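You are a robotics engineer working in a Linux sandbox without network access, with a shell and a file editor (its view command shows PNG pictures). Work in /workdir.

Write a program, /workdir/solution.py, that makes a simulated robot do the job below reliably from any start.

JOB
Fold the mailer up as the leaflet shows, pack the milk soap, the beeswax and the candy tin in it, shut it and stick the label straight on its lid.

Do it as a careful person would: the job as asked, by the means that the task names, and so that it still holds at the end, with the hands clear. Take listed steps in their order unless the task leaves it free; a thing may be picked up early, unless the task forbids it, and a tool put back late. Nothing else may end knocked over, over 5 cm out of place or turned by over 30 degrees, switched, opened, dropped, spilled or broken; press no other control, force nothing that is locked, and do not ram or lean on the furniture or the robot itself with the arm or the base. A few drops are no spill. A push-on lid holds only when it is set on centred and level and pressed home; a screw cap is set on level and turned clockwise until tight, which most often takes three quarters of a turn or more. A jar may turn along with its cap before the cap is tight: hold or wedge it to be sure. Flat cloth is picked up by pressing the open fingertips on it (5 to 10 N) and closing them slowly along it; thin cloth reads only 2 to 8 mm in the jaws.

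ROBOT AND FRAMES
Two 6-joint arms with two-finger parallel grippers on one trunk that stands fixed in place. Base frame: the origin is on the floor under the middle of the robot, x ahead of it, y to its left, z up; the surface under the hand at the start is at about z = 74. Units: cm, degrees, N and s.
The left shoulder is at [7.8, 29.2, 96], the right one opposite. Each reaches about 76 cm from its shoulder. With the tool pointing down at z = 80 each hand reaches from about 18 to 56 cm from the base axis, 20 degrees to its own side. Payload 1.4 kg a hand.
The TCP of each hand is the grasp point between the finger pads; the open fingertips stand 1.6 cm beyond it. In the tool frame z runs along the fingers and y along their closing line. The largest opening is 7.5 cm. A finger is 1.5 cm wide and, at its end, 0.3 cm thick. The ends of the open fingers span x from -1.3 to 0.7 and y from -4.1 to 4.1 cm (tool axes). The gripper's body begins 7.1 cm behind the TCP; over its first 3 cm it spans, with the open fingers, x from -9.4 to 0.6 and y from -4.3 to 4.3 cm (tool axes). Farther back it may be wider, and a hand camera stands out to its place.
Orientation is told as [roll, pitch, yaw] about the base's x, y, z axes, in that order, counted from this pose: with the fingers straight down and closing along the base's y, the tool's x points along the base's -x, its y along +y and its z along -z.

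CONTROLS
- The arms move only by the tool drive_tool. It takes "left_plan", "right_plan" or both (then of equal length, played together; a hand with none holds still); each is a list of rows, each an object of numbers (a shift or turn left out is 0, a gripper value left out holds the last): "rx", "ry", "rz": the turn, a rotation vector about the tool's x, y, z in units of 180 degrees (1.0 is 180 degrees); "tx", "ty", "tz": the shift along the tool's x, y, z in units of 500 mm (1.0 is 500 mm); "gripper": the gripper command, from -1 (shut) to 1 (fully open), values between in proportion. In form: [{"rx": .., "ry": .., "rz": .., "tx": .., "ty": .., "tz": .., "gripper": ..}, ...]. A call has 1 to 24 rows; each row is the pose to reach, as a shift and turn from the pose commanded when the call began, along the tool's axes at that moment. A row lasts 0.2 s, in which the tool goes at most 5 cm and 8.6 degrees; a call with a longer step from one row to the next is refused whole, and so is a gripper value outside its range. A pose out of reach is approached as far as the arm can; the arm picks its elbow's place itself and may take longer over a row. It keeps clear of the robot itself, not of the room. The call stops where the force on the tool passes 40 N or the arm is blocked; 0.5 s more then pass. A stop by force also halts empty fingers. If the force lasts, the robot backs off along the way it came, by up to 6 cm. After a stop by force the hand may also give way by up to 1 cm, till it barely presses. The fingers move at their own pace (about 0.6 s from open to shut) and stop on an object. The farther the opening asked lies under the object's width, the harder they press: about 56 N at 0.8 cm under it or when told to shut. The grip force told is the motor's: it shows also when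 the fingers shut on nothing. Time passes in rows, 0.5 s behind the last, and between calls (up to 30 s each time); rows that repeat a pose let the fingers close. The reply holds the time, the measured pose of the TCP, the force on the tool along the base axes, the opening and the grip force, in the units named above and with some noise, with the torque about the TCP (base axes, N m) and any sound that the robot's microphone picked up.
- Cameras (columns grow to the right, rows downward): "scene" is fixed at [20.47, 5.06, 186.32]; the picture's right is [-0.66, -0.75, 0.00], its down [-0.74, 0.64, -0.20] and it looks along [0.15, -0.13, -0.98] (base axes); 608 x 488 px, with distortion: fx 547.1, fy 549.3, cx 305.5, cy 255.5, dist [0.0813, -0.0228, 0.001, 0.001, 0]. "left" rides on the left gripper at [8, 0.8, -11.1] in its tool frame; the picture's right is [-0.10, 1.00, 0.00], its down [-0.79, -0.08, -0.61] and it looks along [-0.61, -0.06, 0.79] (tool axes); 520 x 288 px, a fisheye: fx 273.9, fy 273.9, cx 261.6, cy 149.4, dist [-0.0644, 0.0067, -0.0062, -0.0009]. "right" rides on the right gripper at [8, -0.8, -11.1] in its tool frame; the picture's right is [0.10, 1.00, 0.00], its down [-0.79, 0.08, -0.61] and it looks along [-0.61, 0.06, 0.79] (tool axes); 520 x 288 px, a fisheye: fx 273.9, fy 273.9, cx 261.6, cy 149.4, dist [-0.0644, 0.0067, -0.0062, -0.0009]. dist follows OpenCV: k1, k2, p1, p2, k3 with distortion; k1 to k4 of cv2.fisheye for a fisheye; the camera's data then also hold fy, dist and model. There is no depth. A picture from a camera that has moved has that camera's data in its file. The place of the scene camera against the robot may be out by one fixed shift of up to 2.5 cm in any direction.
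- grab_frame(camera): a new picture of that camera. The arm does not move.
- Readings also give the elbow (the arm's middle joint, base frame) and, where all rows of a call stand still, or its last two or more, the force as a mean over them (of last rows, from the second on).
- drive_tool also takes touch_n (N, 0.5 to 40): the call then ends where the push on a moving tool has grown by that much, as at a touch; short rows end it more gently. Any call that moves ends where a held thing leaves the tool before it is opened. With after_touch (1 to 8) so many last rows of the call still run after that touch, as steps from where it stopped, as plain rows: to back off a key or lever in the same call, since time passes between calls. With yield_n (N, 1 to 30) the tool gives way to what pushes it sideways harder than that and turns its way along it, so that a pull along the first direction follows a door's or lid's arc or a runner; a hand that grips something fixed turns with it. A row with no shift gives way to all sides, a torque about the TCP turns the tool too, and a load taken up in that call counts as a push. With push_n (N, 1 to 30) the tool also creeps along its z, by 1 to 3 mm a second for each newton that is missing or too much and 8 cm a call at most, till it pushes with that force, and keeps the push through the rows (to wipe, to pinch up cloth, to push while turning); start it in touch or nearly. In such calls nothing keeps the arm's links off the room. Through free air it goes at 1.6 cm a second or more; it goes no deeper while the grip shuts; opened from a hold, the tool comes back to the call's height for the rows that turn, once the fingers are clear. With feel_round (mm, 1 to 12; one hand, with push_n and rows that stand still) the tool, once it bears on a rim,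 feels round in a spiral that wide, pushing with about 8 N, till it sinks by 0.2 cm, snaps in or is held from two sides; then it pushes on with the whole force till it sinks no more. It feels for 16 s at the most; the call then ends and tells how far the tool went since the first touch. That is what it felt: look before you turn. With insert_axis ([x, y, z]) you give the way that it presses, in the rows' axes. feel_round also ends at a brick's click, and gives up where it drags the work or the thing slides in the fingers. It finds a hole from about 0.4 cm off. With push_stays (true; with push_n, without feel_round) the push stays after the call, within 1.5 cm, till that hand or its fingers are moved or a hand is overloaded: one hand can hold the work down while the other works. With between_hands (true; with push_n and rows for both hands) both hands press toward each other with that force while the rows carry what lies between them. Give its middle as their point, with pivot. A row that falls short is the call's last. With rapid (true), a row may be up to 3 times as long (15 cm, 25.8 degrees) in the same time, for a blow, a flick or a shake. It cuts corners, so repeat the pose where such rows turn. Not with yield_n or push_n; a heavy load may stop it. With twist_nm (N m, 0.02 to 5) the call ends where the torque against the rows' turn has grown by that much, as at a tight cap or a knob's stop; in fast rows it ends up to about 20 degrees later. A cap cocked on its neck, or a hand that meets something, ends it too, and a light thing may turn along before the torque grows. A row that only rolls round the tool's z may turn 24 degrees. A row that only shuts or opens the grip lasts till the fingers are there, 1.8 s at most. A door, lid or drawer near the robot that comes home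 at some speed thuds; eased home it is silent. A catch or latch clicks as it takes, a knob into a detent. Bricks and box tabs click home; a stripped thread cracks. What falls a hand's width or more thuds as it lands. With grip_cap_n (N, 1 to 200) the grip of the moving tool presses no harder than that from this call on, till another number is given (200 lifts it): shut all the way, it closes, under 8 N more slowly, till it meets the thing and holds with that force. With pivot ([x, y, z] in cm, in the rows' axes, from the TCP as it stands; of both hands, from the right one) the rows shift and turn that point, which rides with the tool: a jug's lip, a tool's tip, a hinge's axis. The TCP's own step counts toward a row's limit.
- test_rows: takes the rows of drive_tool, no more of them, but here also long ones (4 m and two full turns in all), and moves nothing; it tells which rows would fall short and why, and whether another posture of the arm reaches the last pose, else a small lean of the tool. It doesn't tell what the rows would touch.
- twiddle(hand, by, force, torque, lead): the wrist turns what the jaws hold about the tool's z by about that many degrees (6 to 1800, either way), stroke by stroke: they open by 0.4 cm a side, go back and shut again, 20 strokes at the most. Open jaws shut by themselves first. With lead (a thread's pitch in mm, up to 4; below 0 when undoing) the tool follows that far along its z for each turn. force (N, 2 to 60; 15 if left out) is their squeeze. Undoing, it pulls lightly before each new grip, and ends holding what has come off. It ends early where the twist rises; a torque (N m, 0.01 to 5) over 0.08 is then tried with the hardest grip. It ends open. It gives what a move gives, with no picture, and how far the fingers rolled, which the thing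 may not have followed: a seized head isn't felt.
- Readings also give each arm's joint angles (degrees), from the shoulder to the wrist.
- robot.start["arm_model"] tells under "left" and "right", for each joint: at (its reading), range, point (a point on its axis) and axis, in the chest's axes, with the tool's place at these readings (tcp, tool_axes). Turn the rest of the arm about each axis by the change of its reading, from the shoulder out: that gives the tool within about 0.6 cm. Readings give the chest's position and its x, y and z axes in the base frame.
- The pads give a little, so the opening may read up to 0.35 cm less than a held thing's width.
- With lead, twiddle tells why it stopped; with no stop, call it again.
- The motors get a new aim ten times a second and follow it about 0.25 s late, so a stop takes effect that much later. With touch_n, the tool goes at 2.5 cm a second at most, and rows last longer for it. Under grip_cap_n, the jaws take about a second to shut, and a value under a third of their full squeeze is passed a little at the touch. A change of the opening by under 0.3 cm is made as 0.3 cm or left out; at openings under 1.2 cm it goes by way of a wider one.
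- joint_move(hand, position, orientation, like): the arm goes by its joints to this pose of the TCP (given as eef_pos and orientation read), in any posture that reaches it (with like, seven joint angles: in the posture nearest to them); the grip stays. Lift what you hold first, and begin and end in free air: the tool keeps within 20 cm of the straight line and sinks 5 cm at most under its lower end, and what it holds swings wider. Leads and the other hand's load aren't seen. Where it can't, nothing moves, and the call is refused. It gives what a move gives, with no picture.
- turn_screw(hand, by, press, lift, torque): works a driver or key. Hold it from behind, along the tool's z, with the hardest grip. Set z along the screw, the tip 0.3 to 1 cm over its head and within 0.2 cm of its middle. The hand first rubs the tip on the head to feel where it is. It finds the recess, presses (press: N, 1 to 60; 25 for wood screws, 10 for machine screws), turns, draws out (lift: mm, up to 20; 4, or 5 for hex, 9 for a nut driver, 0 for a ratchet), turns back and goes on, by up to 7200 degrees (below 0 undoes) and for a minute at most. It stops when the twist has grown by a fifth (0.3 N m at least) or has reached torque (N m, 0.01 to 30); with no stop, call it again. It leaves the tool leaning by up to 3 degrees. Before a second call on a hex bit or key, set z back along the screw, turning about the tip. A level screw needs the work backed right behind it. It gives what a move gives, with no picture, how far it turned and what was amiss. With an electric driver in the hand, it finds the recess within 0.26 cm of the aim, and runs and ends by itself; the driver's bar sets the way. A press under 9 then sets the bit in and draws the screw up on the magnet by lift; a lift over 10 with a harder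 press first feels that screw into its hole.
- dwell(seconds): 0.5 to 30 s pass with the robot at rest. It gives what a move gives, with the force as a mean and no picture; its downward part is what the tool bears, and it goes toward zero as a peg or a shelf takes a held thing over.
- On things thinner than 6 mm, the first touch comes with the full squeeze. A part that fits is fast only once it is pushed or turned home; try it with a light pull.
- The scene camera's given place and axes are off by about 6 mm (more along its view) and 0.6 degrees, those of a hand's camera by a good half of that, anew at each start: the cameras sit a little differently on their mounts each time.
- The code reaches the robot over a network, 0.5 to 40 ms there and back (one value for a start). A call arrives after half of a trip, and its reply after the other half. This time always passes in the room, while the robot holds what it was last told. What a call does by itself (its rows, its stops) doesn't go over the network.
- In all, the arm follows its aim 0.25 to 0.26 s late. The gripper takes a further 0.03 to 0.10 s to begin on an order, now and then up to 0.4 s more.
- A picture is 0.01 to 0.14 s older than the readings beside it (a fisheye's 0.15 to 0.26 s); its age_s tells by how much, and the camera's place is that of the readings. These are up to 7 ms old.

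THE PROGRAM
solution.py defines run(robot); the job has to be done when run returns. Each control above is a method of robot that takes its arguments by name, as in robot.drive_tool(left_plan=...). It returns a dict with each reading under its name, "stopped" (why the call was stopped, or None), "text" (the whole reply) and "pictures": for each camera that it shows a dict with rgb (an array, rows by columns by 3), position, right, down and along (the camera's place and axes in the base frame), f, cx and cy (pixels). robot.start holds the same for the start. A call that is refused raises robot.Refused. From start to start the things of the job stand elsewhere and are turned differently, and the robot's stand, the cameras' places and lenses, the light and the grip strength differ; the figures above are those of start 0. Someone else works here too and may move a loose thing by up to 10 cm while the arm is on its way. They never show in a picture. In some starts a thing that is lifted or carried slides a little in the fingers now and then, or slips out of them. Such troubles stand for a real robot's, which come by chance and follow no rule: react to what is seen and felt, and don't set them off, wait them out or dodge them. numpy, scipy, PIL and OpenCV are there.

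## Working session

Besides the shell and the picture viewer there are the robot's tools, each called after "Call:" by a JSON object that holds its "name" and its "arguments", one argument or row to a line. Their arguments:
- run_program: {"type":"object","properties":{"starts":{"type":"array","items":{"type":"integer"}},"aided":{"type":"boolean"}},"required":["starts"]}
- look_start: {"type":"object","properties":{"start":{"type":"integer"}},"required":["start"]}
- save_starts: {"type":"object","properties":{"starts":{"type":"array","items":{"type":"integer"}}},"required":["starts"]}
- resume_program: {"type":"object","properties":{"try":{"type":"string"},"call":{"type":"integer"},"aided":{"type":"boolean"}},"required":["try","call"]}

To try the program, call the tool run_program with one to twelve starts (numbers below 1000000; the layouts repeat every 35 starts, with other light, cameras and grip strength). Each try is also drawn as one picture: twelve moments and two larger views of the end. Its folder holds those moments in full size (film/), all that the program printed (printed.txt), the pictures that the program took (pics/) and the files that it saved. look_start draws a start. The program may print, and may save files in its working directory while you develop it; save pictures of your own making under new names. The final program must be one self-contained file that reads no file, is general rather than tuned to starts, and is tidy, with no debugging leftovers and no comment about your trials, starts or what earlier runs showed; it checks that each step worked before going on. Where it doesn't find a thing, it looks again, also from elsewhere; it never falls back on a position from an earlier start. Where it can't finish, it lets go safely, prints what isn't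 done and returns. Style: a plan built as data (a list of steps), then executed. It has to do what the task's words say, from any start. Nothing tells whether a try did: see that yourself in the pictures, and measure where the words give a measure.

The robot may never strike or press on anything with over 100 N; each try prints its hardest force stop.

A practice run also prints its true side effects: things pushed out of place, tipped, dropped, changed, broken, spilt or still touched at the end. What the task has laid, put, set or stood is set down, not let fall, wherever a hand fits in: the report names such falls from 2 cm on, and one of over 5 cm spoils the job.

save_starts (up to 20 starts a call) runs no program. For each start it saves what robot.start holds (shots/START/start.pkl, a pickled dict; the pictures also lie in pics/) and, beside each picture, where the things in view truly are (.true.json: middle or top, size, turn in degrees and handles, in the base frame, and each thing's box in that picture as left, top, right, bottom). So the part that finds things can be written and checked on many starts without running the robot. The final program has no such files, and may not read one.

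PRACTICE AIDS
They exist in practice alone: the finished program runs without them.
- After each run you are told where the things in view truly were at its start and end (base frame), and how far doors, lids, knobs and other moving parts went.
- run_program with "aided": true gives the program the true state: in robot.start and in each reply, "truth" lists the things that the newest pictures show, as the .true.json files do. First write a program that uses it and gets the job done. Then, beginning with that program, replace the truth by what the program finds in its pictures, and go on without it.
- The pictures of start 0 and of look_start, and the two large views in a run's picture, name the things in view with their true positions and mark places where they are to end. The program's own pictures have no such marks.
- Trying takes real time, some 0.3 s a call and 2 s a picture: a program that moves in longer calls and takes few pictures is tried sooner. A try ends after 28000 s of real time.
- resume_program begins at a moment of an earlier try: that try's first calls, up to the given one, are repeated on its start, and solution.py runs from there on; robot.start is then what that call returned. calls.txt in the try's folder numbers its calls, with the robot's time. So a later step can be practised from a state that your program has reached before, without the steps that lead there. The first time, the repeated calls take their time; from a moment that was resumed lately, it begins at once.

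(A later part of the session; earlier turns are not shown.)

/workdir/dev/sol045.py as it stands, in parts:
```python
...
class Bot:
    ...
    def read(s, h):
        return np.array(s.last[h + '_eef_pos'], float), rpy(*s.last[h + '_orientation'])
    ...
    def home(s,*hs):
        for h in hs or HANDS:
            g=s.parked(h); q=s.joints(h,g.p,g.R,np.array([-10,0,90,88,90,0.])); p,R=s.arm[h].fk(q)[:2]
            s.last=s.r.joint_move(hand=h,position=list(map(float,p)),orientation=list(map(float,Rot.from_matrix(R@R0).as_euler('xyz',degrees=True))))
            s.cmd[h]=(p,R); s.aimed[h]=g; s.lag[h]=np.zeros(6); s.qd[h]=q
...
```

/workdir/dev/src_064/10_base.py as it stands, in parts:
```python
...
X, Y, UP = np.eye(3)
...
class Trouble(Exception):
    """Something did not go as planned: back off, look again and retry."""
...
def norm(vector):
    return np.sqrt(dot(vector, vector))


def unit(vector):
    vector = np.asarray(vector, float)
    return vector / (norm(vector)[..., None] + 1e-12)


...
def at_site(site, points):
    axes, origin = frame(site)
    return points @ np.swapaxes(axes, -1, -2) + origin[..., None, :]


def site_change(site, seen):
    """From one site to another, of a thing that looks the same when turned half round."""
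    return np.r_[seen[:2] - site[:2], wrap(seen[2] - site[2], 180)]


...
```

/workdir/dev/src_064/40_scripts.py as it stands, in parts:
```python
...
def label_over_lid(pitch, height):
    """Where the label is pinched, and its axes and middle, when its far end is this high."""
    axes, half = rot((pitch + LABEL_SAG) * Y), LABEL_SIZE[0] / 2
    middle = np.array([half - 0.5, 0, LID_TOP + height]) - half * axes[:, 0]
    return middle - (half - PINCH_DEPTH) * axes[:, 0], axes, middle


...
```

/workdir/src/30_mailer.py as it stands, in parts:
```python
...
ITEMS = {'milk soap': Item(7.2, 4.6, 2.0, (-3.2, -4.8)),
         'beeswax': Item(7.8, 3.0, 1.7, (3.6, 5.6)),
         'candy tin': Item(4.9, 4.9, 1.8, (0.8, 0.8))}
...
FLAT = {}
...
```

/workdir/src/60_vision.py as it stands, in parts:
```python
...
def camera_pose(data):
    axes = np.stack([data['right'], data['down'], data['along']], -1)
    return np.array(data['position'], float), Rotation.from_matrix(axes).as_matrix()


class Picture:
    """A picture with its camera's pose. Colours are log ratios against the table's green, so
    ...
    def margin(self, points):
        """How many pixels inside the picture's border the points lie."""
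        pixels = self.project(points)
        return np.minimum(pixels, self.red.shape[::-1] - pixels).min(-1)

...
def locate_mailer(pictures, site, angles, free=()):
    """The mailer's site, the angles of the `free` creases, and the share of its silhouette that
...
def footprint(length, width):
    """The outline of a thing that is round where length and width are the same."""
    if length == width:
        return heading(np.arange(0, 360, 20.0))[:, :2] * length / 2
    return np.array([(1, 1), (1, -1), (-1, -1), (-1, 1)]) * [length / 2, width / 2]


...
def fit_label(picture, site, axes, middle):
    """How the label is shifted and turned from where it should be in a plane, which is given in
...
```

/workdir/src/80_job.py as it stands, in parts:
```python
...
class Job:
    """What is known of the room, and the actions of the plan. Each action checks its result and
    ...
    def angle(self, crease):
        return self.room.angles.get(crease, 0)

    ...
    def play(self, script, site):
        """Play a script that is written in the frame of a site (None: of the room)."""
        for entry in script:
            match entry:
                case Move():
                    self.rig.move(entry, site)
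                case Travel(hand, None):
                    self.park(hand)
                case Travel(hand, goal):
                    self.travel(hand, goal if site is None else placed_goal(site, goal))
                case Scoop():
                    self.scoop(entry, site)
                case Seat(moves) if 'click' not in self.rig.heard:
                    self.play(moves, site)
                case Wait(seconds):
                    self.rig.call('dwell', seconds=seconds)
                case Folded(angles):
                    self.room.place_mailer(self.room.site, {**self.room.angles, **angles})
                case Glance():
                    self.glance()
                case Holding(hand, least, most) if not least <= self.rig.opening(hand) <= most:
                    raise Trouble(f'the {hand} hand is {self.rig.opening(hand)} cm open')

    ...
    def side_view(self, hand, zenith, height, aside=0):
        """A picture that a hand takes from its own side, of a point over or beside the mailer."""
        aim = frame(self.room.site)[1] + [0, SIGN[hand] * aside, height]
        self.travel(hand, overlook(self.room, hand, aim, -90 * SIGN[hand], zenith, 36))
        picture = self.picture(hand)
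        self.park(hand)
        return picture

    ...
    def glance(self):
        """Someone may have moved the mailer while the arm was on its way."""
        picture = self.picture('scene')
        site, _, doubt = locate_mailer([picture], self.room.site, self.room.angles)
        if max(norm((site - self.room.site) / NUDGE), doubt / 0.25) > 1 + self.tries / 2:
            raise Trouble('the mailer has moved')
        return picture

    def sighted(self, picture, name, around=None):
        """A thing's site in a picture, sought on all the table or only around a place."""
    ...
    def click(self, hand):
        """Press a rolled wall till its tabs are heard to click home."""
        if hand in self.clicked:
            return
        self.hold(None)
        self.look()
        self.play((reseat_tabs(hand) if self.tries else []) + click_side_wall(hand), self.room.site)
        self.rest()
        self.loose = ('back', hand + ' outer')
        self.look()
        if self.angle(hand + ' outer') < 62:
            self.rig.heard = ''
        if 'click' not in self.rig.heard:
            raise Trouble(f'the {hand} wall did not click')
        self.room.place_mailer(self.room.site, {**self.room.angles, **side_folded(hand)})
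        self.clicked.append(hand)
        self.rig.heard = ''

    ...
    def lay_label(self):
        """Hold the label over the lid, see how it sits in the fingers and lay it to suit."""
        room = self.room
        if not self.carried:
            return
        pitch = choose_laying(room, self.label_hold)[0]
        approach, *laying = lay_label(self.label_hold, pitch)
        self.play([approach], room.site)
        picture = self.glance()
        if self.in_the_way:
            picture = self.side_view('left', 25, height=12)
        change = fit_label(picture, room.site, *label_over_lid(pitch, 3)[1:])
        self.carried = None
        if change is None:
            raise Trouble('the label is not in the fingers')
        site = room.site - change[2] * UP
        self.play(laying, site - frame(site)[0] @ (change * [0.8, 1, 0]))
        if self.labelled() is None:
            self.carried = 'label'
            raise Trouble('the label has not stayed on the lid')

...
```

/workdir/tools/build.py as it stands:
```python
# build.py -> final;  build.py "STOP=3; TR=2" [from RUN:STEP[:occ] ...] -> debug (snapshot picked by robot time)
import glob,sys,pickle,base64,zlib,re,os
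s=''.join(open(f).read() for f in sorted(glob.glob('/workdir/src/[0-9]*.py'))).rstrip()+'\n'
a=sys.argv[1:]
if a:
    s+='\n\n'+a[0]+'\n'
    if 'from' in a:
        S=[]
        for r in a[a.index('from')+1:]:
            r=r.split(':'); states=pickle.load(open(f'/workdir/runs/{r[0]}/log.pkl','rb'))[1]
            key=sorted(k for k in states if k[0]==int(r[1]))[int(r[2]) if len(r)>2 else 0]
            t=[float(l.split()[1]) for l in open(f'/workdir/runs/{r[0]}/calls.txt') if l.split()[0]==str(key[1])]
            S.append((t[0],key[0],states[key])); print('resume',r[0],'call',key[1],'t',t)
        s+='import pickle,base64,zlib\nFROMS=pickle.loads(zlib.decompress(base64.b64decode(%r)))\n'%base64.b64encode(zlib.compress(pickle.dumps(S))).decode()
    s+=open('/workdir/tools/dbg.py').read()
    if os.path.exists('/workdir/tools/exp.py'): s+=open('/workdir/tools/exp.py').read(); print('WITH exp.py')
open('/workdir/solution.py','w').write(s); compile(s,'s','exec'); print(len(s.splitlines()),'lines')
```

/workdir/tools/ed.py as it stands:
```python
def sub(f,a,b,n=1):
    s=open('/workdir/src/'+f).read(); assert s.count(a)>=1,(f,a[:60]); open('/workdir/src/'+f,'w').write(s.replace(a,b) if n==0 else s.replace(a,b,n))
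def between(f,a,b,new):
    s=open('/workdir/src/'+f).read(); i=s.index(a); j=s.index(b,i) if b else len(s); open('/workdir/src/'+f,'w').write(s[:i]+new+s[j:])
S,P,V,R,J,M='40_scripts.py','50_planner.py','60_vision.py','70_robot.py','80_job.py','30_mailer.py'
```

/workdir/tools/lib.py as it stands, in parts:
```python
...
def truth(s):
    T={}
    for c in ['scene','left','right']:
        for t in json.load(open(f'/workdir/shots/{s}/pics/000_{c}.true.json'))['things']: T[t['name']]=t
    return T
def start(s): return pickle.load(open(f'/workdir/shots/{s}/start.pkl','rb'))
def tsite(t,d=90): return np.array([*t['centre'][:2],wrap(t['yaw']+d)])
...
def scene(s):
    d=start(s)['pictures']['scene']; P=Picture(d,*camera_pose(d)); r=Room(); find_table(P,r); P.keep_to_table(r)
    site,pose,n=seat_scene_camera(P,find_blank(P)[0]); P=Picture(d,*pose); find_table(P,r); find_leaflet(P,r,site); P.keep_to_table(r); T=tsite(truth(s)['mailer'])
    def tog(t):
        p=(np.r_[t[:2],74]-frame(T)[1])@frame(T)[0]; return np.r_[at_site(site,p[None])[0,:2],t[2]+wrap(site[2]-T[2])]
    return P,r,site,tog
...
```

```bash
cd /workdir; python3 - <<'E'
exec(open('/workdir/tools/ed.py').read())
sub(J,'''        picture = self.glance()
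        if self.in_the_way:
            picture = self.side_view('left', 25, height=12)
        change = fit_label(picture, room.site, *label_over_lid(pitch, 3)[1:])
''','''        plane = label_over_lid(pitch, 3)[1:]
        change = fit_label(self.glance(), room.site, *plane)
        if change is None or self.in_the_way:
            closer = fit_label(self.side_view('left', 25, height=12), room.site, *plane)
            change = change if closer is None else closer
''')
sub(J,'''        """Press a rolled wall till its tabs are heard to click home."""
''','''        """Press a rolled wall till its tabs are heard to click home. If the click was missed, the
        wall stays upright by itself however often it is pressed."""
''')
sub(J,'''        if 'click' not in self.rig.heard:
            raise Trouble(f'the {hand} wall did not click')
''','''        if 'click' not in self.rig.heard and (self.tries < 3 or self.angle(hand + ' outer') < 84):
            raise Trouble(f'the {hand} wall did not click')
''')
E
cat > /tmp/hl.py <<'E'
exec(open('/workdir/tools/lib.py').read())
n=ok=0
for s in list(range(35))+list(range(200,219)):
    T=truth(s)
    if 'label' not in T: continue
    L=tsite(T['label'])
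    for cam in ('right','left'):
        d=start(s)['pictures'][cam]
        try: P=Picture(d,*camera_pose(d))
        except Trouble: continue
        c=at_site(L,np.c_[footprint(9,6),np.full(4,7.5)])
        if P.margin(c).min()<8 or unit(P.position-c[0])[2]<.4 or ((c-P.position)@P.axes)[:,2].min()<5: continue
        ch=fit_label(P,L,np.eye(3),7.5*UP); n+=1; ok+=ch is not None; print(s,cam,ch,end='; ')
print(n,ok)
E
cat > /tmp/sv.py <<'E'
exec(open('/workdir/tools/lib.py').read())
for s in range(201,219):
    P,r,site,tog=scene(s); J=Job.__new__(Job); J.room=r; r.site=site; T=truth(s); o=[]
    for k in (*ITEMS,'label'):
        f=J.sighted(P,k); o.append(None if f is None else '?' if k not in T else round(float(norm((f-tog(tsite(T[k])))[:2])),1))
    print(s,site_change(tsite(T['mailer']),site),round(locate_mailer([P],site,FLAT)[2],3),o)
E
python3 /tmp/hl.py & python3 /tmp/sv.py > /tmp/sv.txt; wait; cat /tmp/sv.txt
```

```text
0 right [0.85 1.2  4.  ]; 1 right [-2.6   2.65 -1.  ]; 2 right None; 2 left [-0.5  0.6 -2. ]; 3 right [ 0.4   0.65 -3.5 ]; 4 right [-0.6   1.75  1.  ]; 5 right [ 0.9  1.1 -5. ]; 6 right [-1.8   2.55 -3.5 ]; 7 right [ 0.7  -3.15 -4.5 ]; 8 right [-1.75  2.9  -4.5 ]; 9 right [-2.1  -1.05 -5.  ]; 10 right [-2.55  1.5   0.  ]; 10 left [0.05 2.05 4.  ]; 11 right [ 0.65 -1.5  -4.5 ]; 13 right None; 13 left None; 14 right [ 0.5   0.15 -1.  ]; 15 right [-0.5   1.85  0.  ]; 16 right None; 18 right [0.5 0.  2. ]; 19 right [ 1.1 -0.4  3. ]; 20 right None; 20 left None; 21 right None; 22 right [ 1.45  2.5  -1.  ]; 23 right [ -0.75   1.45 -10.  ]; 24 right None; 25 right [1.45 3.45 8.5 ]; 26 right [-3.9   0.65 -2.5 ]; 27 right [-0.75  1.9   4.  ]; 28 right [ -2.8  -0.7 -12. ]; 29 right None; 30 right None; 31 right [-2.6  -0.55  2.5 ]; 32 right [-0.3   1.35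 -6.  ]; 33 right [-1.35  0.45  3.5 ]; 34 right None; 200 right [2.05 1.7  8.  ]; 201 right [-0.5  -0.55 -4.5 ]; 202 right [ 1.95 -1.85  6.5 ]; 203 right [-1.95 -3.45 -0.5 ]; 203 left [-2.35  3.1   2.  ]; 204 right None; 205 right None; 206 right None; 207 right [-1.35  2.6  -6.  ]; 208 right [-0.45  0.4   1.  ]; 209 right None; 209 left [-2.   0.3 -0.5]; 210 right [1.35 1.25 3.5 ]; 211 right [-2.3  2.4 -1.5]; 212 right None; 213 right [ 0.4  1.2 -3. ]; 214 right [-0.8  1.6  2. ]; 215 right [ 1.6  1.7 -3. ]; 216 right [-1.4   1.75 -2.5 ]; 217 right [-0.65 -1.85 -3.5 ]; 218 right [-1.5   2.15 -3.  ]; 58 42
201 [ 0.3  -1.01  0.32] 0.003 [0.3, 0.7, 0.2, 0.3]
202 [-0.03  0.93 -0.52] 0.003 [38.0, 0.2, 0.5, 0.2]
203 [-0.94  1.09  0.41] 0.002 [None, 0.3, 0.3, 0.3]
204 [-1.53 -0.53  0.79] 0.003 [0.4, 0.4, 0.3, 0.1]
205 [ 0.4   0.26 -0.12] 0.003 [None, 0.1, None, 0.3]
206 [-0.76 -1.71  0.61] 0.002 [0.2, 0.4, 0.2, 0.1]
207 [0.76 0.44 0.33] 0.003 [0.3, 0.3, 0.3, 0.2]
208 [ 0.57 -0.74  0.8 ] 0.002 [0.2, None, 0.3, 0.3]
209 [ 0.25  1.02 -0.7 ] 0.002 [0.2, None, 0.1, 0.2]
210 [-0.72 -0.44  0.1 ] 0.003 [0.4, 0.1, 0.4, 0.1]
211 [-1.25  0.16 -0.01] 0.002 [0.2, 0.1, 0.2, 34.4]
212 [ 0.58 -1.14 -0.25] 0.002 [0.6, 0.5, 0.3, 0.2]
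213 [-0.34 -0.74  0.56] 0.003 [None, 0.2, 0.5, 0.2]
214 [-0.21 -0.81  0.14] 0.002 [0.3, 0.5, 0.5, 0.2]
215 [ 0.26  0.94 -0.37] 0.004 [0.6, None, 0.5, 58.8]
216 [0.96 0.09 0.46] 0.002 [0.2, 0.3, 0.1, 0.3]
217 [-1.05 -0.41 -0.29] 0.003 [11.5, None, 0.2, 0.1]
218 [-1.67 -0.32  0.03] 0.003 [0.3, None, 0.3, 0.1]
```

```bash
cd /workdir; (python3 tools/dry.py "[214]" > /tmp/d1.txt 2>&1 &) ; python3 tools/dry.py "[18]" -m > /tmp/d2.txt 2>&1; sleep 25; cut -c1-170 /tmp/d1.txt /tmp/d2.txt; python3 tools/build.py; python3 -m pyflakes solution.py; awk 'length>100' solution.py | wc -l; diff -r dev/src_064 src | grep '^>' ; head -20 solution.py
```

```text
    follows milk soap
   peel [LabelHold(yaw=20, side=1), 20, 8]
The label lies 0.2 cm off the middle of the lid, turned by 1 degrees.
The mailer is folded, packed, shut and labelled.
== 214 sim 1005s cpu 81s calls 384 pics 82 [40  2 90] [44  6  0] [44  6  0] [44  0  0] [44  0  0] mb
Trouble in "turn the blank across the table": the milk soap has moved
    follows beeswax
    follows candy tin
   peel [LabelHold(yaw=0, side=-1), 36, 4]
The label lies 0.0 cm off the middle of the lid, turned by 0 degrees.
The mailer is folded, packed, shut and labelled.
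== 18 sim 902s cpu 95s calls 364 pics 76 [42 10 96] [44  8  0] [44  8  0] [44 -2  0] [44 -2  0] mb
2623 lines
0
> LABEL_SIZE, LEAFLET_WIDTH = (9.0, 6.0), 43.0
>         return np.maximum(0.87 * (self.leaflet[2] * y - x) + 0.45 * z,
>                           abs(y) - LEAFLET_WIDTH / 2 - 1.5)
>     room.near, (right, room.left) = GRID[rows[0], 0, 0], GRID[0, columns[[0, -1]], 1]
>     room.right = min(right, -60.0)   # this end may be out of the picture; the hand searches there
>     """The leaflet is the largest pale patch at the back of the table; fit a line to its foot.
>     Seen from one side, the patch is drawn out toward the other."""
>         aslant = np.clip((picture.position[1] - y.mean()) / 70, -1, 1)
>         middle = y.mean() + aslant * max(np.ptp(y) - LEAFLET_WIDTH, 0) / 2
>         room.leaflet = np.array([np.median(x) + line[0], middle, line[1]])
>         _, y, z = self.rig.scene_pose[0]   # a scene camera that stands aside looks past one arm
>         self.in_the_way = [hand for hand in HANDS if SIGN[hand] * y > (z - TABLE) / 2]
>     def park(self, hand, swing=None):
>         swing = swing or (STOWED if hand in self.in_the_way else RESTING)
>     def side_view(self, hand, zenith, height, aside=0):
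>         """A picture that a hand takes from its own side, of a point over or beside the mailer."""
>         aim = frame(self.room.site)[1] + [0, SIGN[hand] * aside, height]
>         self.travel(hand, overlook(self.room, hand, aim, -90 * SIGN[hand], zenith, 36))
>         picture = self.picture(hand)
>         self.park(hand)
>         return picture
> 
>         room, pictures = self.room, list(pictures or [self.picture('scene')])
>         if self.holder and self.holder.hand in self.in_the_way:
>             pictures.append(self.side_view(OTHER[self.holder.hand], 25, height=7, aside=6))
>         """Press a rolled wall till its tabs are heard to click home. If the click was missed, the
>         wall stays upright by itself however often it is pressed."""
>         if 'click' not in self.rig.heard and (self.tries < 3 or self.angle(hand + ' outer') < 84):
>     def take(self, name, site, lean, follow=True):
>         """Pick up an item, checking its place from just above it and following it if need be."""
>             grip = follow and choose_grip(self.room, name, [lean])
>             if not grip:
>                 raise Trouble(f'the {name} has moved')
>             return self.take(name, *grip, follow=False)
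>         side_view = self.side_view('right', 55, height=7)
>         plane = label_over_lid(pitch, 3)[1:]
>         change = fit_label(self.glance(), room.site, *plane)
>         if change is None or self.in_the_way:
>             closer = fit_label(self.side_view('left', 25, height=12), room.site, *plane)
>             change = change if closer is None else closer
"""Fold a roll-end mailer, pack it, shut it and label it with two arms.

The job is the list PLAN at the end of this file. Each step has an action and a check. An action
builds a script (a list of moves, mostly in the mailer's frame), rehearses it against a model of
the arms and the room, and plays it. Units are cm, degrees and N. In the mailer's frame x points
from the front wall to the lid, y to the left and z up from the table.
"""
import re
from collections import Counter, namedtuple
from functools import partial
from itertools import product

import cv2
import numpy as np
from scipy import ndimage, sparse
from scipy.sparse.csgraph import dijkstra
from scipy.spatial import KDTree
from scipy.spatial.transform import Rotation

HANDS = ('left', 'right')
python3.13: No module named pyflakes
```

```bash
cd /workdir; rm -rf dev/src_065; cp -r src dev/src_065; cp solution.py dev/solution_065.py; python3 -c "import ast;ast.parse(open('solution.py').read())"; grep -c "open(\|pickle\|truth" solution.py
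```

```text
0
```

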